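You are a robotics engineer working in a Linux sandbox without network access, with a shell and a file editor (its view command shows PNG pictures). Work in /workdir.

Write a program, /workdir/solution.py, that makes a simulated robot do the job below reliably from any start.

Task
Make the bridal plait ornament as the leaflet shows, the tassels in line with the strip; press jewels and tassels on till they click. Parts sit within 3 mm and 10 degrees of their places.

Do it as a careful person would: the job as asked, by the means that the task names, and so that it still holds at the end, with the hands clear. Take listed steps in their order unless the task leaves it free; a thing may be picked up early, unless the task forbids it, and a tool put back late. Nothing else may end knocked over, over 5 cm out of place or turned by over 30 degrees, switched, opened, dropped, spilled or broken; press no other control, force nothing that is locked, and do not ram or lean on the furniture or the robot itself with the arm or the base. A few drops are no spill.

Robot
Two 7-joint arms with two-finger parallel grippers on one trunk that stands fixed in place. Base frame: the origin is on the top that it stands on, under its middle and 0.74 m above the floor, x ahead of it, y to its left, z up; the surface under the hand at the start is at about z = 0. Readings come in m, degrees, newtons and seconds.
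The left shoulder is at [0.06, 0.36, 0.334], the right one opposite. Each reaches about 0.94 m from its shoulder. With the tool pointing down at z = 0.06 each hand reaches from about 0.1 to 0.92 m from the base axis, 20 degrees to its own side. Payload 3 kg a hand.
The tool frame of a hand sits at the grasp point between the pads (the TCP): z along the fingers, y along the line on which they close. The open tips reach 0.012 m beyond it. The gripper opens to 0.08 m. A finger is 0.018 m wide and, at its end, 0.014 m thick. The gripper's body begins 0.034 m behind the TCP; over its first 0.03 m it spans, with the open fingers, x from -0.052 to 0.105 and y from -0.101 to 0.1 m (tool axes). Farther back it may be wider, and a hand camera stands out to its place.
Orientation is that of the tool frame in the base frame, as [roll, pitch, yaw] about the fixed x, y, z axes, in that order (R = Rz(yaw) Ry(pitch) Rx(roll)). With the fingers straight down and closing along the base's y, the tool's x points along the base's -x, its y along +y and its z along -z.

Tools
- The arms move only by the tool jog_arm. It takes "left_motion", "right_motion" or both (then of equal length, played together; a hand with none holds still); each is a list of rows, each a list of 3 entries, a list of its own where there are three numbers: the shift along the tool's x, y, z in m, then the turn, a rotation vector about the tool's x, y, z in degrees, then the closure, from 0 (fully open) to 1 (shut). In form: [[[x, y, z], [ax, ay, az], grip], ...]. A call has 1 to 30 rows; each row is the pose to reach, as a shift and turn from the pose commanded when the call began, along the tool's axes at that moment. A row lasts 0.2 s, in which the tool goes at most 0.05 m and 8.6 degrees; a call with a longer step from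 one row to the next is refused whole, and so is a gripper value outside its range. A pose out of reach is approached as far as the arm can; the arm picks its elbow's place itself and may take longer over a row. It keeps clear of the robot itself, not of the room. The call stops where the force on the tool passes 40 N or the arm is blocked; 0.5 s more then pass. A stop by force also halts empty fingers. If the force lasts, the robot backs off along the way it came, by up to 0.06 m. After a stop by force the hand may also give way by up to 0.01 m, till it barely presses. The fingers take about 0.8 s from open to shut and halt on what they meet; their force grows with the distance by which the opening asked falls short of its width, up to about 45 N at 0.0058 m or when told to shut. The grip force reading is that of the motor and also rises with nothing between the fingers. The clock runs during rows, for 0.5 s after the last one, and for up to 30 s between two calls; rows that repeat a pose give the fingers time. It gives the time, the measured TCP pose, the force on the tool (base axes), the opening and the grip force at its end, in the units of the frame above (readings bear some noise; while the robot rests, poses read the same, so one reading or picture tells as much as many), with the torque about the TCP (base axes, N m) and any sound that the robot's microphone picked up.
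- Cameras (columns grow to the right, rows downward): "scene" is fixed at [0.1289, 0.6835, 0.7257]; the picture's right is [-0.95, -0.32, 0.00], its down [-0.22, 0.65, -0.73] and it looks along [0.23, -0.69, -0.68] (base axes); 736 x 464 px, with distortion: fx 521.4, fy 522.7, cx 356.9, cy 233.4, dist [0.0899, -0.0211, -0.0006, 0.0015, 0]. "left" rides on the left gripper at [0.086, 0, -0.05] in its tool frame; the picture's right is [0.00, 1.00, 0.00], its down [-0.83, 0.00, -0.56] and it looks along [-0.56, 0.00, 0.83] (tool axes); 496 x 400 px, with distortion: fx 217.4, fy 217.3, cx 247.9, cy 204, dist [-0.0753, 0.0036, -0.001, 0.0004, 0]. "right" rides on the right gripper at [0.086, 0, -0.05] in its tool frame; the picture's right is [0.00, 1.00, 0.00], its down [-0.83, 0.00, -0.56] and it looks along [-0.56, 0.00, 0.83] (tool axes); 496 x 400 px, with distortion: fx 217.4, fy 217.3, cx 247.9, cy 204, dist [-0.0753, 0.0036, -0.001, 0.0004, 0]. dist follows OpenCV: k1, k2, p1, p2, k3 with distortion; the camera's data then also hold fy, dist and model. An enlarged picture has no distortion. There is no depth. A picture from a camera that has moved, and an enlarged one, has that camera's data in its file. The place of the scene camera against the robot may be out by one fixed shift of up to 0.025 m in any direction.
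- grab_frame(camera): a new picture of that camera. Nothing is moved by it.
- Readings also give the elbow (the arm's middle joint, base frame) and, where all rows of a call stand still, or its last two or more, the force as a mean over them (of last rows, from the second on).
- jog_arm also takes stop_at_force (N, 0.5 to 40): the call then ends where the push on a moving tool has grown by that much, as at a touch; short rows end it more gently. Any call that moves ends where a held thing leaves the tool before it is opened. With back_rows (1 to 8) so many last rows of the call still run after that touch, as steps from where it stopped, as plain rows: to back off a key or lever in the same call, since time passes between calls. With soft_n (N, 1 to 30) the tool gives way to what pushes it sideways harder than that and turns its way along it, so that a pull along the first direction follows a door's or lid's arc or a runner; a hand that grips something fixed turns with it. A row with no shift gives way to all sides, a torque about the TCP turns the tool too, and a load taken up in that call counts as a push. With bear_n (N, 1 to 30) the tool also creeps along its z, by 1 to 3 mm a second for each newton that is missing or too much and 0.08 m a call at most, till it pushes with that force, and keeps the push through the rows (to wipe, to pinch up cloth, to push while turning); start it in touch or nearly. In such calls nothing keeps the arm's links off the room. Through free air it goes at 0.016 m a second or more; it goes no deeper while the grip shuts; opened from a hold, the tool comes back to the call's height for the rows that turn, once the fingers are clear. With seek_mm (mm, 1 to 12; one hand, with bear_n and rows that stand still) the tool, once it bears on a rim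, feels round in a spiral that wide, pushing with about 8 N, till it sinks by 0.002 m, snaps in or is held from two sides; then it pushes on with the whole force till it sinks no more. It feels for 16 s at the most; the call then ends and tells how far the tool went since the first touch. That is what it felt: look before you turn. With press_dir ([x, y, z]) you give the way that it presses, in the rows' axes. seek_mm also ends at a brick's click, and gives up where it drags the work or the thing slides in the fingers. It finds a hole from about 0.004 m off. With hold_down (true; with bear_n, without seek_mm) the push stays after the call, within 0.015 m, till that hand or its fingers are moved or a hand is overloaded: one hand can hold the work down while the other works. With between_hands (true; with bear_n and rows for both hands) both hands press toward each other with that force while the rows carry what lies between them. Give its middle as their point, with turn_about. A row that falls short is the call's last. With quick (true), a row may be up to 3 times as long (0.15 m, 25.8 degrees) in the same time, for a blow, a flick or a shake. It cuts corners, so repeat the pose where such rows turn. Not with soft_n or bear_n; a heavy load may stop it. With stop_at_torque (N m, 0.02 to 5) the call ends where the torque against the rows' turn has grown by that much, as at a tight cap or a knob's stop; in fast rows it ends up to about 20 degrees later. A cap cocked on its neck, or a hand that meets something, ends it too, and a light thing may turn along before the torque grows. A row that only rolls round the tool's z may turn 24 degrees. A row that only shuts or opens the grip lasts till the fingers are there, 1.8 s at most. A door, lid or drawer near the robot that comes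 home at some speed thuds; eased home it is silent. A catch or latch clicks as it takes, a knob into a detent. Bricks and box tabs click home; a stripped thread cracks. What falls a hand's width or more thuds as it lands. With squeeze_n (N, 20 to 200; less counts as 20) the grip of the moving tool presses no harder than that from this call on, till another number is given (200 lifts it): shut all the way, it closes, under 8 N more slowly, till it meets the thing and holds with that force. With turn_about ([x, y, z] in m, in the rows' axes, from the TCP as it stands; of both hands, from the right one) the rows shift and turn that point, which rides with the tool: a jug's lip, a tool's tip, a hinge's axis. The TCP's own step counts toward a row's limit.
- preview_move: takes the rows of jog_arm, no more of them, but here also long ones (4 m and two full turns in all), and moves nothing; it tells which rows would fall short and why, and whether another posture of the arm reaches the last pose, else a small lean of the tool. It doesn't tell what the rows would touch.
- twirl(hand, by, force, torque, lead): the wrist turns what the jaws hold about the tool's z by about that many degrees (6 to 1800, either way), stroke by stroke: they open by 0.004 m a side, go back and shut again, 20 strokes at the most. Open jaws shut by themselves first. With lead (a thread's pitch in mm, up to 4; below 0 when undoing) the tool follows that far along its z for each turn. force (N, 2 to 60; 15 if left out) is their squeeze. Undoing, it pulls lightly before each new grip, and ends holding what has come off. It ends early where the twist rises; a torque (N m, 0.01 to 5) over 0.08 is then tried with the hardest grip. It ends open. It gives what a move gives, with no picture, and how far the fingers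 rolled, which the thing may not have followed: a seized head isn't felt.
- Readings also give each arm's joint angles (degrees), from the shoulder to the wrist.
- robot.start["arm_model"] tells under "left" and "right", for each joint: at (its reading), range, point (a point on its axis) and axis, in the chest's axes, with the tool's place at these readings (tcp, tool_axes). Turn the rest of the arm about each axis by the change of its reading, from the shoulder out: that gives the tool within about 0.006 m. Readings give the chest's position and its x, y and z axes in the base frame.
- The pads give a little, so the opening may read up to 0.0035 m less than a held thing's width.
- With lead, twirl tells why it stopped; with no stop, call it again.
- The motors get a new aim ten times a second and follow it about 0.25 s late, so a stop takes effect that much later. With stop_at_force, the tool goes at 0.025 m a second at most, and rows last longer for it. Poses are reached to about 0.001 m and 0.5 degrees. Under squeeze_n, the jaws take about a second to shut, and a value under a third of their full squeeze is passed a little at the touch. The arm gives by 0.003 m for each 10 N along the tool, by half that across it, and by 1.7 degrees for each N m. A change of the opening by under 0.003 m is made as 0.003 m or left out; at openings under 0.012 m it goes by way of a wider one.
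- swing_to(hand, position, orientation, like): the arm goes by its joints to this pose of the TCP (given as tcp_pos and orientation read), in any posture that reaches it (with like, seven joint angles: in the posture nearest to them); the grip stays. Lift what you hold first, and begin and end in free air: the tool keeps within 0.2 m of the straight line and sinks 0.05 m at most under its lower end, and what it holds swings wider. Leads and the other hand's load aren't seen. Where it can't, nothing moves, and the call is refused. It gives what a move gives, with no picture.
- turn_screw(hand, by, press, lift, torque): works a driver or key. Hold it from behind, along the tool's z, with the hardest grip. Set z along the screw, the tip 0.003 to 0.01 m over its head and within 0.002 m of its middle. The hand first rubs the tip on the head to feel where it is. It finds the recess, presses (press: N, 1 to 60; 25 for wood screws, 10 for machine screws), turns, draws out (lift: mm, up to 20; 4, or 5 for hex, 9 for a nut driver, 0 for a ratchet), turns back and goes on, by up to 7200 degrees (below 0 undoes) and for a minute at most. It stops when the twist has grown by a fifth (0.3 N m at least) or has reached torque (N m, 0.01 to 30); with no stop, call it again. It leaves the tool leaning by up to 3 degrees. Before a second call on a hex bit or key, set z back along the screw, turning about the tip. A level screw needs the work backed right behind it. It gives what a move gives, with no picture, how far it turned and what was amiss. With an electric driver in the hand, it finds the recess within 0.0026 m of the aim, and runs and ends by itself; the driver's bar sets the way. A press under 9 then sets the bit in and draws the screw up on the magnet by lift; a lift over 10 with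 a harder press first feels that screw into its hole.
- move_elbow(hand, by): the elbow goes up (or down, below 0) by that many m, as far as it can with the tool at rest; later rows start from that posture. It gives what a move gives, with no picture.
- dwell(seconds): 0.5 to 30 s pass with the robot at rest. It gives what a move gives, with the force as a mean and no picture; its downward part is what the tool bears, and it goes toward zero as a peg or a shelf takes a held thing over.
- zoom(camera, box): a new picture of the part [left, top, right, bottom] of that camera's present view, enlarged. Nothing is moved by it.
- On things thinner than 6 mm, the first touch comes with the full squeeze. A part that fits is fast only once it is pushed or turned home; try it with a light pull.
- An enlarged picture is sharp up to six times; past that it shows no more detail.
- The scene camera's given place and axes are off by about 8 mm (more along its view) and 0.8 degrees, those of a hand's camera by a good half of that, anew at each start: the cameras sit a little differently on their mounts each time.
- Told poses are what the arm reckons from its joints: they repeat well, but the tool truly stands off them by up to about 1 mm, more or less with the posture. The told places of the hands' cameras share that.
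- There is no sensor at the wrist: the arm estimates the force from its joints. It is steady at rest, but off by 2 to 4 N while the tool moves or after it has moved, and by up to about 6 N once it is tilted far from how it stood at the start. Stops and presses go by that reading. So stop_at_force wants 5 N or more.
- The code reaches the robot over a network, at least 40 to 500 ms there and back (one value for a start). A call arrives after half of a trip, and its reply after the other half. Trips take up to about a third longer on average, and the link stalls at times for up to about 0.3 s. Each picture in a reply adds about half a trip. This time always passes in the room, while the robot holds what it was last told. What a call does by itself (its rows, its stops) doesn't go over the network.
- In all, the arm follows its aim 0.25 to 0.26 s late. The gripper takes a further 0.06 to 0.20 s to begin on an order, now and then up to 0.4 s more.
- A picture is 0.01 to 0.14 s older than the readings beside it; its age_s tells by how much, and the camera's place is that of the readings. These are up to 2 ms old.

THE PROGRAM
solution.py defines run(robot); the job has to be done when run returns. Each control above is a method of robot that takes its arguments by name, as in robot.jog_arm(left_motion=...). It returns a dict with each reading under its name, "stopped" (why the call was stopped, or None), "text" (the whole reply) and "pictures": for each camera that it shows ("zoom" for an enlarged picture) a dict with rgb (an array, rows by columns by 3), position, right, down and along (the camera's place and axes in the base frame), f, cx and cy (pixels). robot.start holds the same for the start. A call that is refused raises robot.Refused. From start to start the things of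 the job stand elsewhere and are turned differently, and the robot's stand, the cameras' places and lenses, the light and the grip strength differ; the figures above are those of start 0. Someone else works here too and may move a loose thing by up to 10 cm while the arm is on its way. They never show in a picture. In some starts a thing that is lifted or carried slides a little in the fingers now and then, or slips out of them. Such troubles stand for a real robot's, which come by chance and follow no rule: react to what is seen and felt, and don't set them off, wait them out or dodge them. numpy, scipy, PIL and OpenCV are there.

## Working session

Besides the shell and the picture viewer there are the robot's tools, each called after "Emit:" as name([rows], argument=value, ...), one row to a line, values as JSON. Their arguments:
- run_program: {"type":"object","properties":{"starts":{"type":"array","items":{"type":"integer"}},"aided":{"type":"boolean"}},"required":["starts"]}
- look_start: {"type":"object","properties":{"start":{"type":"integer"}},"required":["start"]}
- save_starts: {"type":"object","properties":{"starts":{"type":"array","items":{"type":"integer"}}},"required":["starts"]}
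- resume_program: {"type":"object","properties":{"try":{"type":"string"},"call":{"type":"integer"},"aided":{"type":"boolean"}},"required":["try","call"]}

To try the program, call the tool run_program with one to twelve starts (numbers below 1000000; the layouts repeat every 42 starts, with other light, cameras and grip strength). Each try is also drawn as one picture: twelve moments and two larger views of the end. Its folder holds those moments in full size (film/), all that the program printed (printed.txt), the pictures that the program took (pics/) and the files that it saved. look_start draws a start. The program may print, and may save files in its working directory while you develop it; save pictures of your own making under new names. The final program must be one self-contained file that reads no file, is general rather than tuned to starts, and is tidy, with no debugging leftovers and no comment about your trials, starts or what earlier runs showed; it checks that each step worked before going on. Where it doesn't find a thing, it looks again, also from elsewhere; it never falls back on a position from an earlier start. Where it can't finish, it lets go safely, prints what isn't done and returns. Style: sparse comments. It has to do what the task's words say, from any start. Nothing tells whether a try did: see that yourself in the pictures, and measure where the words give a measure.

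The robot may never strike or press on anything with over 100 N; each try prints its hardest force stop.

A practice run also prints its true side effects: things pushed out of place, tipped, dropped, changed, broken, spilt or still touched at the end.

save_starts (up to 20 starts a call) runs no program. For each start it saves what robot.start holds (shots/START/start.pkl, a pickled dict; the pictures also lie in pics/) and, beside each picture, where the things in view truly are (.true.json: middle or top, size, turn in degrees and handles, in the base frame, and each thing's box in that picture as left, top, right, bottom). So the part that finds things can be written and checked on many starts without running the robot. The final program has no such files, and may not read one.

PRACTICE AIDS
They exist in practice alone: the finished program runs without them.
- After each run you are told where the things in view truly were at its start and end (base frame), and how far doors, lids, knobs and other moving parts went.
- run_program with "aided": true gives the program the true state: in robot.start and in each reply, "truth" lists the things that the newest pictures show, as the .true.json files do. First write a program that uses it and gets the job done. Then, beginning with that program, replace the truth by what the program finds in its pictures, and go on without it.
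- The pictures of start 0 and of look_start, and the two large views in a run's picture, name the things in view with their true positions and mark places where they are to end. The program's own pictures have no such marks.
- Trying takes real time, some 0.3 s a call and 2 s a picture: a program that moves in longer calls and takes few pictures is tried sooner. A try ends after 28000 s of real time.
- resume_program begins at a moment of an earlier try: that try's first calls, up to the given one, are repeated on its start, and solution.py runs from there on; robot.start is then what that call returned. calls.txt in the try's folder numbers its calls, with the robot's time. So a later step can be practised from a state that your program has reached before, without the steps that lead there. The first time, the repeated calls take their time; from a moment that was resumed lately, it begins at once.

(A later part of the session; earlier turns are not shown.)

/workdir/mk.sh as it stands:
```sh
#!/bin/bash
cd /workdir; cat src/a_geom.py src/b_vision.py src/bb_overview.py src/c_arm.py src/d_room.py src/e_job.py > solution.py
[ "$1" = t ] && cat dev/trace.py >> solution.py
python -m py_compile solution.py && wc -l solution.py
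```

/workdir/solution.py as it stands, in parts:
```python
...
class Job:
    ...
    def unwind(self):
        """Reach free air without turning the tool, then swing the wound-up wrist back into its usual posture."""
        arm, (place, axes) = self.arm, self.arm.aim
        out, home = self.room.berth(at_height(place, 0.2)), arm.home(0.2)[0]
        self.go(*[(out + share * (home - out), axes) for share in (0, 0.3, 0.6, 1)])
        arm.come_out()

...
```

```bash
cd /workdir && cat src/a_geom.py src/b_vision.py src/bb_overview.py
```

```text
import contextlib
import copy
import functools
import heapq
import itertools
from types import SimpleNamespace
from typing import NamedTuple

import cv2
import numpy as np
from scipy.optimize import least_squares
from scipy.spatial.distance import cdist
from scipy.spatial.transform import Rotation

MM = 0.001
UP = np.array([0.0, 0.0, 1.0])


# ---------------------------------------------------------------- geometry

def first(entry):
    return entry[0]


def unit(v):
    return v / (np.linalg.norm(v, axis=-1, keepdims=True) + 1e-12)


def wrap(angle):
    return (angle + 180) % 360 - 180


def bearing(v):
    return np.degrees(np.arctan2(v[1], v[0]))


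def level(angle):
    return np.array([np.cos(np.radians(angle)), np.sin(np.radians(angle)), 0.0])


def apart(a, b):
    return np.hypot(a[0] - b[0], a[1] - b[1])


def at_height(p, z):
    return np.array([p[0], p[1], z])


def turn(vector):
    return Rotation.from_rotvec(vector, degrees=True).as_matrix()


def tool_axes(heading, tilt=0.0):
    """Fingers down with the camera toward `heading`; a positive tilt raises the camera."""
    c, s = np.cos(np.radians(tilt)), np.sin(np.radians(tilt))
    x, z = level(heading) * c + UP * s, level(heading) * s - UP * c
    return np.column_stack([x, level(heading - 90), z])


def heading_of(axes):
    return bearing(axes[:, 1]) + 90


def lean(axes):
    return np.degrees(np.arccos(np.clip(axes[2, 2], -1, 1)))


def relative(pose, frame):
    return (pose[0] - frame[0]) @ frame[1], frame[1].T @ pose[1]


def carried(pose, frame):
    return frame[0] + frame[1] @ pose[0], frame[1] @ pose[1]


class View:
    """An enlarged hand picture with the camera's mounting error taken out."""

    def __init__(self, picture, mount, cast=(0, 0)):
        self.rgb, self.cast = picture["rgb"], cast
        self.f, self.centre = picture["f"], np.array([picture["cx"], picture["cy"]])
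        self.told_axes = np.column_stack([picture[k] for k in ("right", "down", "along")])
        self.told_place = np.array(picture["position"])
        self.remount(mount)

    def remount(self, mount):
        self.place = self.told_place + self.told_axes @ mount[:3]
        self.axes = self.told_axes @ turn(mount[3:])

    def project(self, points):
        q = (points - self.place) @ self.axes
        return self.centre + self.f * q[..., :2] / np.maximum(q[..., 2:], 1e-3)

    def scale(self, point):
        return self.f / ((point - self.place) @ self.axes[:, 2])

    def pixel_area(self, point):
        """The mm2 that a pixel covers at the point, square to the line of sight."""
        return unit(point - self.place) @ self.axes[:, 2] / (self.scale(point) * MM) ** 2

    def hit(self, pixel, z):
        ray = self.axes @ np.append((pixel - self.centre) / self.f, 1)
        return self.place + ray * (z - self.place[2]) / ray[2]


# ---------------------------------------------------------------- colours

BODY, WHITE, BLACK, HOLE, FLAT, TINT = range(1, 7)
WOOD = (0.32, 0.47)


def ramp(value, low, high):
    return np.float32(np.clip((value - low) / (high - low), 0, 1))


def morph(image, operation, size):
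    return cv2.morphologyEx(image, operation, np.ones((int(size) | 1,) * 2, np.uint8))


def log_channels(view):
    return np.moveaxis(np.log(cv2.GaussianBlur(np.float32(view.rgb), (0, 0), 0.8) + 4), 2, 0)


def colour_cast(views):
    """How much warmer and yellower than usual the table's wood looks in these pictures."""
    warm, yellow = np.hstack([-np.diff(log_channels(view)[:, ::4, ::4].reshape(3, -1), axis=0) for view in views])
    woody = (warm > 0.08) & (warm < 0.65) & (yellow > 0.25) & (yellow < 0.9)
    return [float(np.median(layer[woody])) - usual for layer, usual in zip((warm, yellow), WOOD)]


def colours(view, point):
    """Maps, from 0 to 1, of the colours that tell parts as far off as the point from the wood and the board."""
    (r, g, b), zoom = log_channels(view), view.scale(point) * MM
    warm, yellow, light = r - g - view.cast[0], g - b - view.cast[1], np.maximum.reduce([r, g, b])
    shade = np.percentile(light, 55) - light
    woody = (warm > 0.16) & (warm < 0.55) & (yellow > 0.26) & (yellow < 0.7) & (shade < 0.8)
    tone = [np.median(warm[woody]), np.median(yellow[woody])] if woody.mean() > 0.08 else WOOD
    pale = ramp(np.hypot(warm - 0.15 * tone[0], yellow - 0.1 * tone[1]) / np.hypot(*tone), 0.65, 0.45)
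    slope = sum(np.hypot(*np.gradient(cv2.GaussianBlur(layer, (0, 0), 0.2 * zoom))) for layer in (g, warm))
    clipped = ramp(r, 5.45, 5.55) * ramp(warm, 0.15, 0.35)
    seen = SimpleNamespace(
        pale=pale,
        white=pale * ramp(shade, 0.9, 0.6),
        black=ramp(shade, 0.7, 1.0) * ramp(np.hypot(warm, yellow), 0.6, 0.4),
        blue=ramp(-yellow, 0.1, 0.25) * ramp(-warm, 0.2, 0.4),
        red=ramp(warm + 0.15 * clipped - np.maximum(yellow, 0), 0.45, 0.7),
        orange=ramp(warm + 0.3 * clipped, 0.48, 0.66) * ramp(yellow, 0.7, 1.0),
        green=ramp(-warm, 0.35, 0.6) * ramp(yellow, 0.1, 0.3),
        stem=ramp(-warm, 0.15, 0.4) * ramp(r - b, -0.1, 0.2),
        bud=ramp(warm, -0.45, -0.2),
        gold=ramp(yellow - tone[1], 0.18, 0.36),
        brass=ramp(2 * warm + yellow, -0.8, 0.4) * ramp(yellow, 0.3, 0.6),
        glare=ramp(np.minimum(r, g), 5.48, 5.54),
        pit=ramp(morph(r, cv2.MORPH_BLACKHAT, 8 * zoom), 0.15, 0.5),
        rough=ramp(cv2.GaussianBlur(slope * zoom, (0, 0), 0.5 * zoom), 0.08, 0.3) * ramp(warm, -0.1, 0.15))
    olive = (1 - seen.blue) * (1 - pale) * ramp(tone[0] * np.clip(yellow / tone[1], 0, 1) - warm, 0.15, 0.3)
    seen.pink, seen.metal = seen.red, np.maximum(seen.gold, olive)
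    seen.pearl = morph(seen.white, cv2.MORPH_TOPHAT, 7 * zoom)
    seen.body = morph(np.maximum.reduce([seen.black, seen.pearl, seen.red, seen.metal]), cv2.MORPH_CLOSE, zoom)
    seen.paper = morph(morph(pale, cv2.MORPH_ERODE, 22 * zoom), cv2.MORPH_DILATE, 26 * zoom)
    seen.strip = seen.green * morph(morph(seen.green, cv2.MORPH_ERODE, 10 * zoom), cv2.MORPH_DILATE, 16 * zoom)
    return seen


def trinket_evidence(seen):
    body, gem = np.maximum(seen.body * (1 - seen.strip), seen.glare), np.maximum(seen.red, seen.green - seen.strip)
    return {BODY: 2 * body - 1 - 0.8 * np.maximum.reduce([seen.pearl, seen.black, gem]),
            WHITE: body + 2 * seen.pearl - 1.5, BLACK: 0.7 * body + 1.3 * seen.black - 1, TINT: body + 2 * gem - 1.5,
            HOLE: 2 * (body + seen.rough - 1), FLAT: 2 * (body - seen.rough)}


def wreath_evidence(seen):
    bud = np.maximum.reduce([seen.pale * (1 - 0.6 * seen.paper), seen.orange, seen.pink])
    hole = seen.pit * seen.bud
    return {BODY: 2 * bud + seen.stem - 1, TINT: seen.stem + 0.5 * bud,
            WHITE: 2 * seen.white - hole - 0.5, HOLE: 2 * hole + 0.5 * seen.bud - 0.5}


def stud_evidence(seen):
    return {BODY: 2 * seen.brass - 0.9, TINT: -0.5 * seen.brass}


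def beside_board(evidence):
    """The evidence for a part on the table, some of which the board's edge may hide."""
    return lambda seen: {label: layer * (1 - 0.65 * seen.blue) for label, layer in evidence(seen).items()}


def appraise(view, evidence, point, *zooms):
    """Copies of the view, at these px/mm, that carry a map of evidence for each label."""
    view.seen = colours(view, point)
    maps = evidence(view.seen)
    for zoom in zooms:
        small, factor = copy.copy(view), min(1, zoom / (view.scale(point) * MM))
        layers = [cv2.resize(maps.get(label, 0 * maps[BODY]), None, fx=factor, fy=factor,
                             interpolation=cv2.INTER_AREA) for label in range(TINT + 1)]
        small.evidence = np.dstack(layers)
        small.index = np.arange(layers[0].size, dtype=np.int32).reshape(layers[0].shape) * len(layers)
        small.f, small.centre = view.f * factor, (view.centre + 0.5) * factor - 0.5
        yield small


# ---------------------------------------------------------------- fitting shapes to pictures

ANY = np.eye(6)


def climb(gain, size, step, finest):
    """Pattern search from zero for the top of `gain`."""
    x, best = np.zeros(size), gain(np.zeros(size))
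    for _ in range(60):
        origin = x
        for direction in np.eye(size) * step:
            for trial in (x + direction, x - direction):
                if (value := gain(trial)) > best:
                    x, best = trial, value
                    break
        stride = x - origin
        while stride.any() and (value := gain(x + stride)) > best:
            x, best = x + stride, value
        if not stride.any():
            step /= 2
            if step < finest:
                break
    return x


class Shape:
    """Labelled convex pieces, drawn from far to near. A piece may name the point that it is ranked by."""

    def __init__(self, *pieces):
        self.labels, self.pieces = [piece[0] for piece in pieces], [piece[1] for piece in pieces]
        self.points = np.vstack(self.pieces)
        self.ends = np.cumsum([0] + [len(piece) for piece in self.pieces])
        self.ranks = np.array([piece[2] if len(piece) > 2 else piece[1].mean(0) for piece in pieces])
        self.middle = (self.points.min(0) + self.points.max(0)) / 2
        self.radius = np.linalg.norm(self.points - self.middle, axis=1).max()

    def draw(self, view, place, axes):
        """Label picture of the shape and the pixel of its top left corner."""
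        pixels = np.clip(view.project(self.points @ axes.T + place), -600, 1200)
        corner = np.floor(pixels.min(0)).astype(int)
        fixed = np.rint((pixels - corner) * 16).astype(np.int32)
        canvas = np.zeros(fixed.max(0)[::-1] // 16 + 2, np.uint8)
        for i in np.argsort(self.ranks @ ((view.place - place) @ axes), kind="stable"):
            cv2.fillConvexPoly(canvas, cv2.convexHull(fixed[self.ends[i]:self.ends[i + 1]]), self.labels[i], shift=4)
        return canvas, corner

    def overlay(self, view, place, axes):
        canvas, (u, v) = self.draw(view, place, axes)
        return cv2.warpAffine(canvas, np.float32([[1, 0, u], [0, 1, v]]), view.rgb.shape[1::-1],
                              flags=cv2.INTER_NEAREST)

    def support(self, view, place, axes):
        """The pixels that agree with the shape, less those that don't."""
        canvas, (u, v) = self.draw(view, place, axes)
        canvas = canvas[max(-v, 0):, max(-u, 0):]
        index = view.index[max(v, 0):, max(u, 0):][:canvas.shape[0], :canvas.shape[1]]
        return view.evidence.take(index + canvas[:index.shape[0], :index.shape[1]]).sum()

    def score(self, views, place, axes):
        middle = place + axes @ self.middle
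        return np.mean([self.support(view, place, axes) * view.pixel_area(middle) for view in views])

    def likeness(self, view, place, axes):
        return self.support(view, place, axes) / np.count_nonzero(self.draw(view, place, axes)[0])

    def find(self, view, place, axes, reach):
        """Best score and pose among the level shifts of up to `reach`."""
        canvas, corner = self.draw(view, place, axes)
        pad = int(reach * view.scale(place)) + 1
        shift = np.float32(np.column_stack([np.eye(2), pad - corner]))
        size = (canvas.shape[1] + 2 * pad, canvas.shape[0] + 2 * pad)
        scores = sum(cv2.matchTemplate(cv2.warpAffine(view.evidence[..., label], shift, size),
                                       np.float32(canvas == label), cv2.TM_CCORR) for label in set(self.labels))
        _, best, _, pixel = cv2.minMaxLoc(scores)
        place = view.hit(view.project(place) + pixel - pad, place[2])
        return best * view.pixel_area(place + axes @ self.middle), place, axes

    def triangulate(self, views, place, axes, reach):
        """Score and pose where the lines of sight to the best match in each view meet."""
        middles = [self.find(view, place, axes, reach)[1] + axes @ self.middle for view in views]
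        rays = [unit(middle - view.place) for view, middle in zip(views, middles)]
        across = [np.eye(3) - 0.999 * np.outer(ray, ray) for ray in rays]
        place = np.linalg.solve(sum(across), sum(map(np.dot, across, middles))) - axes @ self.middle
        return self.score(views, place, axes), place, axes

    def fit(self, views, place, axes, freedom=ANY, step=0.5, finest=0.03):
        """Best score and pose nearby. The rows of `freedom` are the shifts and turns that are allowed."""
        def pose(x):
            turned = turn(5 * x[3:]) @ axes
            return place + x[:3] * MM + (axes - turned) @ self.middle, turned

        def image(p, a):
            return np.ravel([view.project(self.points @ a.T + p) / (view.scale(place) * MM) for view in views])

        motion = np.array([image(*pose(x)) for x in freedom]) - image(place, axes)
        sizes, modes = np.linalg.eigh(2 * motion @ motion.T / motion.shape[1])
        basis = (modes / np.sqrt(sizes + 0.04)).T[::-1] @ freedom
        weights = [view.pixel_area(place) for view in views]

        def gain(x):
            trial = pose(x @ basis)
            return sum(weight * self.support(view, *trial) for view, weight in zip(views, weights))

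        best = pose(climb(gain, len(basis), step, finest) @ basis)
        return self.score(views, *best), *best


def best_of(fits, count=1):
    return sorted(fits, key=first, reverse=True)[:count]


# ---------------------------------------------------------------- the kit

def lathe(profile, sides=20, axis=2):
    """Points of a convex turned piece; the profile lists (position on the axis, radius) in mm."""
    points = [at_height(r * level(a), z) for z, r in profile for a in np.arange(sides) * 360 / sides]
    return np.roll(points, axis + 1, axis=1) * MM


def ball(radius):
    return lathe([(radius * np.sin(a), radius * np.cos(a)) for a in np.radians([-75, -38, 0, 38, 75])], 10)


class Handle(NamedTuple):
    """A way to take a part: the jaws close across the part's axes that `across` lists. Lengths in mm."""
    centre: tuple
    across: tuple
    width: float
    depth: float = 7
    ridge: tuple = (0, 0, 0)
    fits: bool = False
    swivels: bool = False
    turns: tuple = ()
    aside: float = 0
    askew: float = 0

    @property
    def opening(self):
        cos, sin, _ = level(0 if self.swivels else abs(self.askew))
        return min((self.width + 18 * sin) / cos + 2 * abs(self.aside) + 9, 80) * MM

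    @property
    def risk(self):
        return abs(self.aside + self.askew) / 7 + self.width / 40

    def makeshifts(self):
        """A narrow grasp begun off centre or askew, so that the closing jaws draw the part in or turn it."""
        for side in (1, -1) if self.width < 30 else ():
            yield self._replace(fits=False, aside=side * (75 - self.width) / 2)
            for angle in self.turns:
                yield self._replace(fits=False, askew=side * angle)

    def closed_on(self, offset, axes):
        """The part's pose in the tool's frame once the jaws have centred and squared it."""
        centre, closing = offset + axes @ self.centre * MM, axes[1].copy()
        closing[2 if self.swivels else list(self.across)] = 0
        axes = Rotation.align_vectors([[0, 1, 0]], [axes @ closing])[0].as_matrix() @ axes
        return centre * [1, 0, 1] - axes @ self.centre * MM, axes


class Kind(NamedTuple):
    """A sort of part. Its origin is the mouth of its hole, z is up once fitted, x runs along a tassel."""
    name: str
    shape: Shape
    evidence: object
    rests: list
    handles: list
    settles: float
    fitting_tilt: float
    lookalikes: tuple = ()
    snaps: bool = True


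def wreath(diameter):
    r = diameter / 2
    shape = Shape((BODY, lathe([(0.5, r - 3.2), (5.5, r - 0.2), (10.3, r - 4.2)], 24), -UP),
                  (TINT, lathe([(8.3, r - 9.6)]), -UP / 2),
                  (WHITE, lathe([(9.7, 6.7), (11.6, 6.7)])), (HOLE, lathe([(11.6, 3.5)]), UP))
    rests = [np.eye(3)] + [turn(25 * level(a)) for a in range(0, 360, 60)]
    rim = Handle((0, 0, 3), (2,), diameter - 1, 6, (0, 0, 2), True)
    return Kind("wreath", shape, wreath_evidence, rests, [rim], settles=60, fitting_tilt=31, snaps=False)


JEWEL = Kind(
    "jewel",
    Shape((BODY, lathe([(0, 10), (11.4, 10)]), -UP / 2), (HOLE, lathe([(0, 3.3)]), -UP),
          (TINT, lathe([(11.4, 5), (14, 4.5), (14.4, 2)])),
          *[(WHITE, ball(1.9) + centre) for centre in lathe([(12.1, 7.9)], 12)]),
    trinket_evidence,
    [np.eye(3), turn([180, 0, 0])] + [turn(lean * level(a)) for lean in (45, 90, 135) for a in range(0, 360, 30)],
    [Handle((0, 0, 5.7), (2,), 20, ridge=(0, 0, 5.5), fits=True), Handle((0, 0, 7.2), (0, 1), 14.5)],
    settles=40, fitting_tilt=16, lookalikes=(180,))

TASSEL = Kind(
    "tassel",
    Shape((BODY, lathe([(0, 6.2), (0.7, 6.9), (18, 6.9), (21.2, 3.7)])),
          (HOLE, lathe([(0, 3.3)])), (FLAT, lathe([(21.2, 3)])),
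          *[(label, lathe(profile, 16, 0) + 10 * MM * UP) for label, profile in [
              (BODY, [(6, 1.7), (18, 1.7)]), (BODY, [(14.6, 1.7), (16.1, 3.7), (17.6, 1.7)]),
              (BODY, [(17.9, 2), (20.4, 5), (25.9, 8.6), (35.1, 10)]), (BLACK, [(35.1, 9.6), (59, 9.7), (62, 6.8)])]]),
    trinket_evidence,
    [turn(yaw * UP) @ turn([roll, 0, 0]) for yaw in range(0, 360, 15) for roll in (0, 60, 120)],
    [Handle((0, 0, 9), (0, 2), 13.5, ridge=(0, 0, 8), fits=True, swivels=True, turns=(25, 45)),
     Handle((42, 0, 10), (0,), 20, turns=(25, 45)), Handle((52, 0, 10), (0,), 20),
     Handle((0, 0, 10.6), (0, 1), 21), Handle((27.5, 0, 10), (1, 2), 68.5)],
    settles=24, fitting_tilt=6, lookalikes=(45, 90, 135, 180, 225, 270, 315))

SMALL, MEDIUM, LARGE = wreath(39), wreath(48), wreath(57)

# The leaflet's pattern, from the tassel end: the stud's place along the strip (mm), wreath, its colour, jewel.
PATTERN = [(116.2, SMALL, "orange", "green"), (70.1, SMALL, "white", "red"),
           (19.4, MEDIUM, "pink", "green"), (-35.6, MEDIUM, "white", "red"),
           (-95.3, LARGE, "orange", "green"), (-159.3, LARGE, "white", "red")]
TASSEL_STUDS = [(188, 0), (158, 26), (158, -26)]
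STRIP_LENGTH = 385
BOARD_Z, STRIP_Z, COLLAR_Z, PEG_Z, SHOULDER_Z, PIN_LENGTH = 0.012, 0.019, 0.02, 0.022, 0.0302, 0.0084

PIN_PIECE = (BODY, lathe([(0, 2.2), (5, 2.2), (8.4, 1.2)]))
PIN = Shape((BODY, lathe([(-0.5, 3), (0, 3)])), PIN_PIECE)
STUD = Shape((TINT, lathe([(-10.3, 11), (4, 9)]), -UP), (BODY, lathe([(-10.3, 3), (0, 3)])), PIN_PIECE)


# ---------------------------------------------------------------- the table seen from above

GRID_CORNER, GRID = np.array([-0.1, -0.8]), (800, 1500)


def cells(points):
    """Row and column on the table's millimetre grid."""
    index = np.clip(np.rint((points[..., :2] - GRID_CORNER) / MM).astype(np.int32), 0, np.int32(GRID) - 1)
    return index[..., 0], index[..., 1]


def spot(cell, z=0.0):
    return at_height(GRID_CORNER + np.array(cell) * MM, z)


def fill(grid, points, value):
    return cv2.fillConvexPoly(grid, cv2.convexHull(np.column_stack(cells(points)[::-1])), float(value))


def ring_mean(image, inner, outer):
    r = np.hypot(*np.mgrid[-int(outer):int(outer) + 1, -int(outer):int(outer) + 1])
    kernel = np.float32((r >= inner) & (r <= outer))
    return cv2.filter2D(image, -1, kernel / kernel.sum())


def peaks(score, floor, spacing):
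    while (top := cv2.minMaxLoc(score))[1] > floor:
        yield top[1], top[3][::-1]
        cv2.circle(score, top[3], spacing, 0, -1)


def blobs(mask, least):
    """Connected areas of at least so many cells, the largest first."""
    _, labels, stats, _ = cv2.connectedComponentsWithStats(np.uint8(mask))
    return [labels == i + 1 for i in np.argsort(-stats[1:, 4]) if stats[i + 1, 4] >= least]


class Part:
    def __init__(self, kind, colour, middle, axes, score):
        self.kind, self.colour, self.score = kind, colour, score
        self.place, self.axes, self.visits = middle - axes @ kind.shape.middle, axes, []
        self.start_afresh()

    def start_afresh(self):
        """Forget which arms and which tool axes have failed with the part where it lay."""
        self.trouble, self.balks = {"left": 0, "right": 0}, []

    @property
    def pose(self):
        return self.place, self.axes

    @property
    def middle(self):
        return self.place + self.axes @ self.kind.shape.middle

    @property
    def pieces(self):
        return [piece @ self.axes.T + self.place for piece in self.kind.shape.pieces]


class Overview:
    """Pictures from one place, laid out on the table's grid as colour maps."""

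    def __init__(self, views):
        self.eye = views[0].place
        names = "pale white black blue red pink orange green stem gold metal pearl body".split()
        maps = {name: np.zeros(GRID, np.float32) for name in names}
        for view in views:
            corners = np.float32([[0, 0], [1, 0], [1, 1], [0, 1]]) * np.float32(view.rgb.shape[1::-1])
            ground = np.array([view.hit(corner, BOARD_Z) for corner in corners])
            warp = cv2.getPerspectiveTransform(corners, np.float32((ground[:, :2] - GRID_CORNER)[:, ::-1] / MM))
            seen = vars(colours(view, ground.mean(0)))
            for name in names:
                cv2.warpPerspective(np.float32(seen[name]), warp, GRID[::-1], maps[name],
                                    borderMode=cv2.BORDER_TRANSPARENT)
        self.seen = SimpleNamespace(**maps)

    def at(self, cell, z):
        """The point at height z that shows in this cell."""
        return self.eye + (spot(cell, BOARD_Z) - self.eye) * (self.eye[2] - z) / (self.eye[2] - BOARD_Z)

    def lying_at(self, cell, ground):
        """The middle of a small part that shows in this cell, on the board or on the table."""
        return self.at(cell, 0.009 + min(ground[cells(self.at(cell, 0.009 + BOARD_Z))], BOARD_Z))

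    def shown(self, points):
        return self.eye + (points - self.eye) * (self.eye[2] - BOARD_Z) / (self.eye[2] - points[..., 2:])

    def strips(self):
        """Middle and heading of the long green area on the board; its broad end is the tail."""
        for blob in blobs(morph(self.seen.green, cv2.MORPH_CLOSE, 5) > 0.5, 8000):
            points = np.argwhere(blob)
            mean = points.mean(0)
            axis = np.linalg.eigh(np.cov(points.T))[1][:, 1]
            low, high = np.percentile((points - mean) @ axis, [0.1, 99.9])
            if abs(high - low - STRIP_LENGTH) < 30:
                yield at_height(self.at(mean + axis * (low + high) / 2, STRIP_Z), 0), bearing(axis * (low + high))

    def wreaths(self):
        seen = self.seen
        hub = morph(ring_mean(seen.white, 3, 6), cv2.MORPH_DILATE, 9)
        for _, kind, colour, _ in PATTERN:
            r, buds = kind.shape.radius / MM, getattr(seen, colour)
            score = np.minimum(ring_mean(buds, r - 7, r - 1) - ring_mean(buds, r + 2, r + 5), 2 * hub)
            stems = ring_mean(seen.stem, r - 14, r - 10) - ring_mean(seen.stem, r - 8, r - 3)
            ceiling = 0.4 + 5 * stems + 0.3 * ring_mean(seen.blue, r + 2, r + 5)
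            for top, cell in peaks(np.minimum(score + stems / 2, ceiling), 0.55, 40):
                yield Part(kind, colour, self.at(cell, PEG_Z + 6 * MM), np.eye(3), top)

    def tassels(self, ground):
        seen = self.seen
        brush = ring_mean(seen.black, 0, 10) - ring_mean(seen.black, 21, 25)
        on_board = morph(seen.blue, cv2.MORPH_BLACKHAT, 25) * (1 - seen.black)
        metal = ring_mean(np.maximum(seen.metal, on_board) * (1 - seen.green), 0, 5)
        for top, cell in peaks(brush, 0.5, 18):
            def gilding(yaw):
                return metal[cells(spot(cell) - np.outer([0.02, 0.026, 0.045, 0.051], level(yaw)))].mean()
            yaw = max(range(0, 360, 4), key=gilding)
            if (score := min(top, gilding(yaw) + 0.2)) > 0.5:
                yield Part(TASSEL, None, self.lying_at(cell - 21 * level(yaw)[:2], ground), turn(yaw * UP), score)

    def uncovered(self, parts):
        free = np.ones(GRID, np.float32)
        for piece in (piece for part in parts for piece in part.pieces):
            fill(free, self.shown(piece), 0)
        return morph(free, cv2.MORPH_ERODE, 5)

    def jewels(self, others, ground):
        seen = self.seen
        solid = seen.body * (1 - seen.green) * (1 - seen.red) * self.uncovered(others)
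        unknown = (1 - seen.stem) * self.uncovered(part for part in others if part.kind is JEWEL)
        gems = {colour: ring_mean(getattr(seen, colour) * unknown, 0, 5) for colour in ("red", "green")}
        crown = np.minimum(np.maximum(*gems.values()), 1.8 * ring_mean(seen.pearl, 6, 10))
        lump = ring_mean(solid, 0, 10) - ring_mean(solid, 14, 18) + 0.3 * crown
        lump = np.minimum(lump, 1.2 * ring_mean(seen.gold * solid, 0, 9) + 2 * crown)
        for top, cell in peaks(np.maximum(lump, crown), 0.5, 17):
            window = np.s_[cell[0] - 4:cell[0] + 5, cell[1] - 4:cell[1] + 5]
            colour = max(gems, key=lambda c: gems[c][window].sum()) if crown[window].max(initial=0) > 0.45 else None
            yield Part(JEWEL, colour, self.lying_at(cell, ground), np.eye(3), top)

    def parts(self, fitted, ground):
        found = distinct([*self.wreaths(), *self.tassels(ground)], fitted)
        return found + distinct(self.jewels(found + fitted, ground), fitted)


def distinct(parts, known=()):
    """The parts, less the known ones and weaker sightings of the same thing."""
    kept = list(known)
    for part in sorted(parts, key=lambda part: -part.score):
        if all(other.kind.name != part.kind.name or apart(other.middle, part.middle) > 0.016 for other in kept):
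            kept.append(part)
    return kept[len(known):]
```

```bash
cd /workdir && cp -r src bak/src7 && ./mk.sh t && cat >> solution.py <<'E'
_w=Job.withdraw
def _withdraw(s,*a):
    _w(s,*a)
    if abs(s.arm.joints[4])>60: s.unwind()
Job.withdraw=_withdraw
E
python -m py_compile solution.py
```

```text
1768 solution.py
```

Emit:
run_program(starts=[2053,2050,2036,2047], aided=true)

```text
start 2053: the program ran to its end; ended at 789 s after 594 calls; force stops 0; side effects: none; picture: runs/056_start2053/film.png
truly, at the start (base frame, m): large bud wreath middle [0.448, -0.013, 0.028], turned -90.0 degrees; large bud wreath middle [0.448, 0.242, 0.028], turned -59.0 degrees; medium bud wreath middle [0.448, -0.183, 0.028], turned -28.0 degrees; medium bud wreath middle [0.448, 0.157, 0.028], turned 3.0 degrees; small bud wreath middle [0.448, -0.098, 0.028], turned 34.0 degrees; small bud wreath middle [0.448, 0.072, 0.028], turned 65.0 degrees; jewel middle [0.243, -0.294, 0.019], turned 139.0 degrees; jewel middle [0.276, -0.185, 0.019], turned 136.0 degrees; jewel middle [0.383, -0.329, 0.019], turned 164.0 degrees; jewel middle [0.19, -0.073, 0.007], turned -131.0 degrees; jewel middle [0.261, 0.046, 0.019], turned 46.0 degrees; jewel middle [0.181, -0.167, 0.007], turned 6.0 degrees; tassel middle [0.186, 0.273, 0.01], turned 77.0 degrees; tassel middle [0.161, 0.189, 0.01], turned 175.0 degrees; tassel middle [0.263, -0.106, 0.022], turned 73.0 degrees; plait ornament leaflet middle [0.609, -0.057, 0.133], turned -93.0 degrees
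truly, at the end (base frame, m): large bud wreath middle [0.353, -0.246, 0.025], turned -148.0 degrees; large bud wreath middle [0.354, -0.182, 0.025], turned -102.0 degrees; medium bud wreath middle [0.353, -0.122, 0.025], turned 33.0 degrees; medium bud wreath middle [0.352, -0.067, 0.025], turned -15.0 degrees; small bud wreath middle [0.352, -0.017, 0.025], turned 80.0 degrees; small bud wreath middle [0.351, 0.029, 0.025], turned 109.0 degrees; jewel middle [0.353, -0.122, 0.038], turned 170.0 degrees; jewel middle [0.352, -0.067, 0.038], turned 152.0 degrees; jewel middle [0.354, -0.246, 0.038], turned 164.0 degrees; jewel middle [0.352, 0.029, 0.038], turned -100.0 degrees; jewel middle [0.352, -0.017, 0.038], turned 62.0 degrees; jewel middle [0.353, -0.182, 0.038], turned 134.0 degrees; tassel middle [0.377, 0.099, 0.031], turned -89.0 degrees; tassel middle [0.351, 0.129, 0.031], turned -89.0 degrees; tassel middle [0.326, 0.099, 0.031], turned -90.0 degrees
The ornament is complete.

start 2050: the program ran to its end; ended at 7420 s after 12544 calls; force stops 0; side effects: none; picture: runs/056_start2050/film.png
truly, at the start (base frame, m): large bud wreath middle [0.448, -0.013, 0.028], turned -90.0 degrees; large bud wreath middle [0.448, 0.242, 0.028], turned -59.0 degrees; medium bud wreath middle [0.448, -0.183, 0.028], turned -28.0 degrees; medium bud wreath middle [0.448, 0.157, 0.028], turned 3.0 degrees; small bud wreath middle [0.448, -0.098, 0.028], turned 34.0 degrees; small bud wreath middle [0.448, 0.072, 0.028], turned 65.0 degrees; jewel middle [0.317, 0.142, 0.019], turned 162.0 degrees; jewel middle [0.257, -0.311, 0.019], turned -92.0 degrees; jewel middle [0.173, -0.282, 0.007], turned -159.0 degrees; jewel middle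 [0.246, 0.027, 0.019], turned 98.0 degrees; jewel middle [0.203, -0.13, 0.01], turned -97.0 degrees; jewel middle [0.176, -0.065, 0.007], turned 90.0 degrees; tassel middle [0.19, 0.22, 0.01], turned 70.0 degrees; tassel middle [0.206, 0.11, 0.01], turned -80.0 degrees; tassel middle [0.174, 0.054, 0.01], turned -100.0 degrees; plait ornament leaflet middle [0.615, -0.023, 0.133], turned -88.0 degrees
truly, at the end (base frame, m): large bud wreath middle [0.354, -0.247, 0.025], turned -149.0 degrees; large bud wreath middle [0.353, -0.183, 0.025], turned -103.0 degrees; medium bud wreath middle [0.353, -0.123, 0.025], turned 18.0 degrees; medium bud wreath middle [0.352, -0.068, 0.025], turned -26.0 degrees; small bud wreath middle [0.352, -0.018, 0.025], turned 80.0 degrees; small bud wreath middle [0.351, 0.028, 0.025], turned 111.0 degrees; jewel middle [0.352, -0.017, 0.038], turned 147.0 degrees; jewel middle [0.353, -0.182, 0.038], turned -76.0 degrees; jewel middle [0.353, -0.123, 0.038], turned -134.0 degrees; jewel middle [0.352, 0.029, 0.038], turned 113.0 degrees; jewel middle [0.352, -0.068, 0.038], turned 105.0 degrees; tassel middle [0.19, 0.22, 0.01], turned 70.0 degrees; tassel middle [0.206, 0.11, 0.01], turned -81.0 degrees; tassel middle [0.174, 0.054, 0.01], turned -100.0 degrees; plait board middle [0.353, -0.028, 0.013], turned -90.0 degrees; plait strip middle [0.352, -0.087, 0.025], turned -90.0 degrees
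Not done: tassel 1, tassel 2, tassel 3

start 2036: the program ran to its end; ended at 789 s after 576 calls; force stops 0; side effects: none; picture: runs/056_start2036/film.png
truly, at the start (base frame, m): large bud wreath middle [0.448, -0.013, 0.028], turned -90.0 degrees; large bud wreath middle [0.448, 0.242, 0.028], turned -59.0 degrees; medium bud wreath middle [0.448, -0.183, 0.028], turned -28.0 degrees; medium bud wreath middle [0.448, 0.157, 0.028], turned 3.0 degrees; small bud wreath middle [0.448, -0.098, 0.028], turned 34.0 degrees; small bud wreath middle [0.448, 0.072, 0.028], turned 65.0 degrees; jewel middle [0.206, -0.343, 0.01], turned -97.0 degrees; jewel middle [0.384, 0.163, 0.019], turned -137.0 degrees; jewel middle [0.172, -0.124, 0.007], turned 89.0 degrees; jewel middle [0.178, 0.026, 0.007], turned 143.0 degrees; jewel middle [0.259, -0.393, 0.007], turned -72.0 degrees; jewel middle [0.198, -0.216, 0.007], turned 6.0 degrees; tassel middle [0.214, 0.24, 0.02], turned -154.0 degrees; tassel middle [0.325, 0.16, 0.022], turned 120.0 degrees; tassel middle [0.27, 0.045, 0.022], turned -68.0 degrees; plait ornament leaflet middle [0.61, -0.001, 0.133], turned -89.0 degrees
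truly, at the end (base frame, m): large bud wreath middle [0.354, -0.246, 0.025], turned -150.0 degrees; large bud wreath middle [0.353, -0.182, 0.025], turned -102.0 degrees; medium bud wreath middle [0.353, -0.122, 0.025], turned 18.0 degrees; medium bud wreath middle [0.352, -0.067, 0.025], turned 49.0 degrees; small bud wreath middle [0.352, -0.017, 0.025], turned 79.0 degrees; small bud wreath middle [0.351, 0.029, 0.025], turned 111.0 degrees; jewel middle [0.353, -0.122, 0.038], turned -146.0 degrees; jewel middle [0.352, 0.029, 0.038], turned -150.0 degrees; jewel middle [0.352, -0.017, 0.038], turned 105.0 degrees; jewel middle [0.352, -0.067, 0.038], turned 114.0 degrees; jewel middle [0.353, -0.246, 0.038], turned 45.0 degrees; jewel middle [0.353, -0.182, 0.038], turned 65.0 degrees; tassel middle [0.378, 0.099, 0.031], turned -91.0 degrees; tassel middle [0.351, 0.129, 0.031], turned -89.0 degrees; tassel middle [0.325, 0.099, 0.031], turned -90.0 degrees
The ornament is complete.

start 2047: the program ran to its end; ended at 840 s after 640 calls; force stops 0; side effects: none; picture: runs/056_start2047/film.png
truly, at the start (base frame, m): large bud wreath middle [0.448, -0.013, 0.028], turned -90.0 degrees; large bud wreath middle [0.448, 0.242, 0.028], turned -59.0 degrees; medium bud wreath middle [0.448, -0.183, 0.028], turned -28.0 degrees; medium bud wreath middle [0.448, 0.157, 0.028], turned 3.0 degrees; small bud wreath middle [0.448, -0.098, 0.028], turned 34.0 degrees; small bud wreath middle [0.448, 0.072, 0.028], turned 65.0 degrees; jewel middle [0.436, -0.292, 0.019], turned 53.0 degrees; jewel middle [0.189, 0.159, 0.007], turned -21.0 degrees; jewel middle [0.248, -0.255, 0.019], turned 126.0 degrees; jewel middle [0.204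, -0.022, 0.007], turned -1.0 degrees; jewel middle [0.187, -0.158, 0.007], turned 59.0 degrees; jewel middle [0.3, -0.406, 0.007], turned 45.0 degrees; tassel middle [0.336, 0.246, 0.022], turned -153.0 degrees; tassel middle [0.291, 0.172, 0.022], turned 25.0 degrees; tassel middle [0.199, 0.268, 0.01], turned 112.0 degrees; plait ornament leaflet middle [0.614, -0.009, 0.133], turned -92.0 degrees
truly, at the end (base frame, m): large bud wreath middle [0.354, -0.245, 0.025], turned -136.0 degrees; large bud wreath middle [0.353, -0.181, 0.025], turned -176.0 degrees; medium bud wreath middle [0.353, -0.122, 0.025], turned 2.0 degrees; medium bud wreath middle [0.352, -0.067, 0.025], turned -26.0 degrees; small bud wreath middle [0.352, -0.016, 0.025], turned 80.0 degrees; small bud wreath middle [0.352, 0.03, 0.025], turned 93.0 degrees; jewel middle [0.353, -0.245, 0.038], turned 39.0 degrees; jewel middle [0.353, -0.067, 0.038], turned 30.0 degrees; jewel middle [0.353, -0.122, 0.038], turned 141.0 degrees; jewel middle [0.353, 0.03, 0.038], turned 60.0 degrees; jewel middle [0.353, -0.016, 0.038], turned 90.0 degrees; jewel middle [0.353, -0.181, 0.038], turned -4.0 degrees; tassel middle [0.327, 0.099, 0.031], turned -90.0 degrees; tassel middle [0.352, 0.129, 0.031], turned -90.0 degrees; tassel middle [0.378, 0.099, 0.031], turned -90.0 degrees
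The ornament is complete.
```

```bash
cd /workdir && for s in 2053 2050 2036 2047; do echo == $s; grep -n -A3 UNWIND runs/056_start$s/log.txt | head -14 | cut -c1-220; done; echo; n=$(grep -n "== tassel 1" runs/056_start2050/log.txt | cut -d: -f1); sed -n "$n,$((n+45))p" runs/056_start2050/log.txt | cut -c1-240
```

```text
== 2053
104:365  448   UNWIND Error [ 262.6 -262.2   82. ] h300 t52 j[  52.   37.   19.  112. -146.   24.  -36.]
105-369  456     unwound j[ 59.  13.   5. 135.  -2.  33.  -5.]
106-374  461   loc l None [ 267.  -268.    21.5] lean 91 yaw 28 | true-est [-0.7  0.2  0.6] tilt 90 yaw 30.0
107-377  464   loc l None [ 267.2 -268.    21.5] lean 91 yaw 27 | true-est [-0.7  0.3  0.6] tilt 90 yaw 30.0
--
179:561  742   UNWIND Error [270.1 242.5  82. ] h270 t-33 j[ 55.  37.  24. 114.  79.  -4. -99.]
180-565  748     unwound j[ 62.  12.   1. 135.  -1.  33.  -6.]
181-570  752   loc r None [298.6 250.8  12. ] lean 0 yaw -179 | true-est [-1.  -0.2 -0.6] tilt 1 yaw 1.0
182-574  758   loc r None [298.3 250.2  12. ] lean 0 yaw -180 | true-est [-0.8  0.  -0.6] tilt 1 yaw 1.0
== 2050
152:479  812   UNWIND Error [203.1 109.7  72. ] h190 t-25 j[ 96.  39.  -9. 110. 142. -32. -68.]
153-480  812     preview  row 2, 3 (row 2: joint 5, 6 at its end (1 is at the shoulder); short by 0.086 m and 0.0 degrees; another posture of the arm reaches the last 
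154-481  812     preview  row 3, 4, 5 (row 3: joint 5, 6 at its end (1 is at the shoulder); short by 0.086 m and 0.0 degrees; another posture of the arm reaches the la
155-482  812     preview  row 3, 4, 5, 6, 7 (row 3: joint 5, 6 at its end (1 is at the shoulder); short by 0.047 m and 13.0 degrees; another posture of the arm reaches
--
214:539  812   UNWIND Error [203.1 109.7  72. ] h190 t-25 j[ 96.  39.  -9. 110. 142. -32. -68.]
215-540  812     preview  row 2, 3 (row 2: joint 5, 6 at its end (1 is at the shoulder); short by 0.086 m and 0.0 degrees; another posture of the arm reaches the last 
216-541  812     preview  row 3, 4, 5 (row 3: joint 5, 6 at its end (1 is at the shoulder); short by 0.086 m and 0.0 degrees; another posture of the arm reaches the la
217-542  812     preview  row 3, 4, 5, 6, 7 (row 3: joint 5, 6 at its end (1 is at the shoulder); short by 0.047 m and 13.0 degrees; another posture of the arm reaches
--
468:791  812   UNWIND Error [203.1 109.7  72. ] h190 t-25 j[ 96.  39.  -9. 110. 142. -32. -68.]
469-792  812     preview  row 2, 3 (row 2: joint 5, 6 at its end (1 is at the shoulder); short by 0.086 m and 0.0 degrees; another posture of the arm reaches the last 
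470-793  812     preview  row 3, 4, 5 (row 3: joint 5, 6 at its end (1 is at the shoulder); short by 0.086 m and 0.0 degrees; another posture of the arm reaches the la
471-794  812     preview  row 3, 4, 5, 6, 7 (row 3: joint 5, 6 at its end (1 is at the shoulder); short by 0.047 m and 13.0 degrees; another posture of the arm reaches
== 2036
== 2047
174:585  760   UNWIND Error [282. 271.  82.] h240 t-33 j[ 93.  42. -14. 111.  67.  -5. -43.]
175-590  768     unwound j[ 60.  12.   4. 135.  -2.  33.  -6.]
176-598  778   loc r None [283.7 273.7  12. ] lean 0 yaw -121 | true-est [ 0.3  0.9 -0.6] tilt 1 yaw 60.0
177-599  778   take 1.3 w13.5 a0 s0 [283.7 273.7  28. ] h59 t0 -> FIT [378.1  71.4  36.5] h270 t0

430  754 == tassel 1  (real 610 cpu 40)
445  782   loc r None [220.5  84.9  11. ] lean 89 yaw 99 | true-est [ 0.5 -0.4 -0.9] tilt 72 yaw -81.0
450  793   loc r None [220.1  84.6   7.7] lean 76 yaw 100 | true-est [ 0.6 -0.1 -0.3] tilt 72 yaw -81.0
451  793     preview  row 2, 3, 4, 5 (row 2: joint 5, 6 at its end (1 is at the shoulder); short by 0.001 m and 14.0 degrees; another posture of the arm reaches th
452  793     preview  row 3, 4, 5, 6, 7 (row 3: joint 5, 6 at its end (1 is at the shoulder); short by 0.001 m and 14.0 degrees; another posture of the arm reaches
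453  793     preview  row 3, 4, 5, 6, 7, 8, 9 (row 3: joint 5, 6 at its end (1 is at the shoulder); short by 0.047 m and 13.0 degrees; another posture of the arm r
454  793     preview  row 4, 5, 6, 7, 8, 9, 10 (row 4: joint 5, 6 at its end (1 is at the shoulder); short by 0.026 m and 19.0 degrees; another posture of the arm 
455  793     preview  row 1, 2, 3, 4, 5 (row 1: joint 5, 6 at its end (1 is at the shoulder); short by 0.011 m and 1.0 degrees; another posture of the arm reaches 
456  793     preview  row 1, 2, 3, 4, 5, 6, 7 (row 1: joint 5, 6 at its end (1 is at the shoulder); short by 0.011 m and 1.0 degrees; another posture of the arm re
457  793     preview  row 1, 2, 3, 4, 5, 6, 7, 8, 9 (row 1: joint 5, 6 at its end (1 is at the shoulder); short by 0.011 m and 1.0 degrees; another posture of the 
458  793     preview  row 1, 2, 4, 5, 6, 7, 8, 9, 10 (row 1: joint 5, 6 at its end (1 is at the shoulder); short by 0.011 m and 1.0 degrees; another posture of the
459  793     preview  row 1, 2, 3, 4, 5, 6, 7 (row 1: joint 5, 6 at its end (1 is at the shoulder); short by 0.087 m and 1.0 degrees; another posture of the arm re
460  793     preview  row 1, 2, 3, 4, 5, 6, 7, 8, 9 (row 1: joint 5, 6 at its end (1 is at the shoulder); short by 0.087 m and 1.0 degrees; another posture of the 
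461  793     preview  row 1, 2, 3, 4, 5, 6, 7, 8, 9, 10, 11 (row 1: joint 5, 6 at its end (1 is at the shoulder); short by 0.087 m and 1.0 degrees; another posture
462  793     preview  row 1, 2, 3, 4, 5, 6, 7, 8, 9, 10, 11, 12 (row 1: joint 5, 6 at its end (1 is at the shoulder); short by 0.087 m and 1.0 degrees; another pos
463  793   take 16.1 w68.5 a0 s0 [203.1 109.7  20.7] h190 t-25 -> RELAY [299.6 199.9  28. ] h180 t52
468  812     preview  row 2, 3, 4 (row 2: joint 5, 6 at its end (1 is at the shoulder); short by 0.005 m and 2.0 degrees; another posture of the arm reaches the la
469  812     preview  row 3, 4, 5, 6 (row 3: joint 5, 6 at its end (1 is at the shoulder); short by 0.005 m and 2.0 degrees; another posture of the arm reaches the
470  812     preview  row 3, 4, 5, 6, 7, 8 (row 3: joint 5, 6 at its end (1 is at the shoulder); short by 0.047 m and 13.0 degrees; another posture of the arm reac
471  812     preview  row 4, 5, 6, 7 (row 4: joint 5, 6 at its end (1 is at the shoulder); short by 0.026 m and 19.0 degrees; another posture of the arm reaches th
472  812     preview  row 1, 2, 3, 4 (row 1: joint 5, 6 at its end (1 is at the shoulder); short by 0.011 m and 1.0 degrees; another posture of the arm reaches the
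473  812     preview  row 1, 2, 3, 4, 5, 6 (row 1: joint 5, 6 at its end (1 is at the shoulder); short by 0.011 m and 1.0 degrees; another posture of the arm reach
474  812     preview  row 1, 2, 3, 4, 5, 6, 7, 8 (row 1: joint 5, 6 at its end (1 is at the shoulder); short by 0.011 m and 1.0 degrees; another posture of the arm
475  812     preview  row 1, 2, 4, 5, 6, 7 (row 1: joint 5, 6 at its end (1 is at the shoulder); short by 0.011 m and 1.0 degrees; another posture of the arm reach
476  812     preview  row 1, 2, 3, 4, 5 (row 1: joint 5, 6 at its end (1 is at the shoulder); short by 0.087 m and 0.0 degrees; another posture of the arm reaches 
477  812     preview  row 1, 2, 3, 4, 5, 6, 7 (row 1: joint 5, 6 at its end (1 is at the shoulder); short by 0.087 m and 0.0 degrees; another posture of the arm re
478  812     preview  row 1, 2, 3, 4, 5, 6, 7, 8, 9 (row 1: joint 5, 6 at its end (1 is at the shoulder); short by 0.087 m and 0.0 degrees; another posture of the 
479  812     preview  row 1, 2, 3, 4, 5, 6, 7, 8 (row 1: joint 5, 6 at its end (1 is at the shoulder); short by 0.087 m and 0.0 degrees; another posture of the arm
479  812   UNWIND Error [203.1 109.7  72. ] h190 t-25 j[ 96.  39.  -9. 110. 142. -32. -68.]
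480  812     preview  row 2, 3 (row 2: joint 5, 6 at its end (1 is at the shoulder); short by 0.086 m and 0.0 degrees; another posture of the arm reaches the last 
481  812     preview  row 3, 4, 5 (row 3: joint 5, 6 at its end (1 is at the shoulder); short by 0.086 m and 0.0 degrees; another posture of the arm reaches the la
482  812     preview  row 3, 4, 5, 6, 7 (row 3: joint 5, 6 at its end (1 is at the shoulder); short by 0.047 m and 13.0 degrees; another posture of the arm reaches
483  812     preview  row 4, 5, 6, 7, 8 (row 4: joint 5, 6 at its end (1 is at the shoulder); short by 0.026 m and 19.0 degrees; another posture of the arm reaches
484  812     preview  row 1, 2, 3 (row 1: joint 5, 6 at its end (1 is at the shoulder); short by 0.011 m and 1.0 degrees; another posture of the arm reaches the la
485  812     preview  row 1, 2, 3, 4, 5 (row 1: joint 5, 6 at its end (1 is at the shoulder); short by 0.011 m and 1.0 degrees; another posture of the arm reaches 
486  812     preview  row 1, 2, 3, 4, 5, 6, 7 (row 1: joint 5, 6 at its end (1 is at the shoulder); short by 0.011 m and 1.0 degrees; another posture of the arm re
487  812     preview  row 1, 2, 4, 5, 6, 7, 8 (row 1: joint 5, 6 at its end (1 is at the shoulder); short by 0.011 m and 1.0 degrees; another posture of the arm re
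488  812     preview  row 1, 2, 3, 4 (row 1: joint 5, 6 at its end (1 is at the shoulder); short by 0.087 m and 0.0 degrees; another posture of the arm reaches the
489  812     preview  row 1, 2, 3, 4, 5, 6 (row 1: joint 5, 6 at its end (1 is at the shoulder); short by 0.087 m and 0.0 degrees; another posture of the arm reach
490  812     preview  row 1, 2, 3, 4, 5, 6, 7, 8 (row 1: joint 5, 6 at its end (1 is at the shoulder); short by 0.087 m and 0.0 degrees; another posture of the arm
491  812     preview  row 1, 2, 3, 4, 5, 6, 7, 8, 9 (row 1: joint 5, 6 at its end (1 is at the shoulder); short by 0.087 m and 0.0 degrees; another posture of the 
492  812     preview  row 2, 3 (row 2: joint 5, 6 at its end (1 is at the shoulder); short by 0.078 m and 1.0 degrees; another posture of the arm reaches the last 
493  812     preview  row 3, 4, 5 (row 3: joint 5, 6 at its end (1 is at the shoulder); short by 0.078 m and 1.0 degrees; another posture of the arm reaches the la
494  812     preview  row 3, 4, 5, 6, 7 (row 3: joint 5, 6 at its end (1 is at the shoulder); short by 0.047 m and 13.0 degrees; another posture of the arm reaches
495  812     preview  row 4, 5, 6, 7, 8 (row 4: joint 5, 6 at its end (1 is at the shoulder); short by 0.026 m and 19.0 degrees; another posture of the arm reaches
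496  812     preview  row 1, 2, 3 (row 1: joint 5, 6 at its end (1 is at the shoulder); short by 0.011 m and 1.0 degrees; another posture of the arm reaches the la
```

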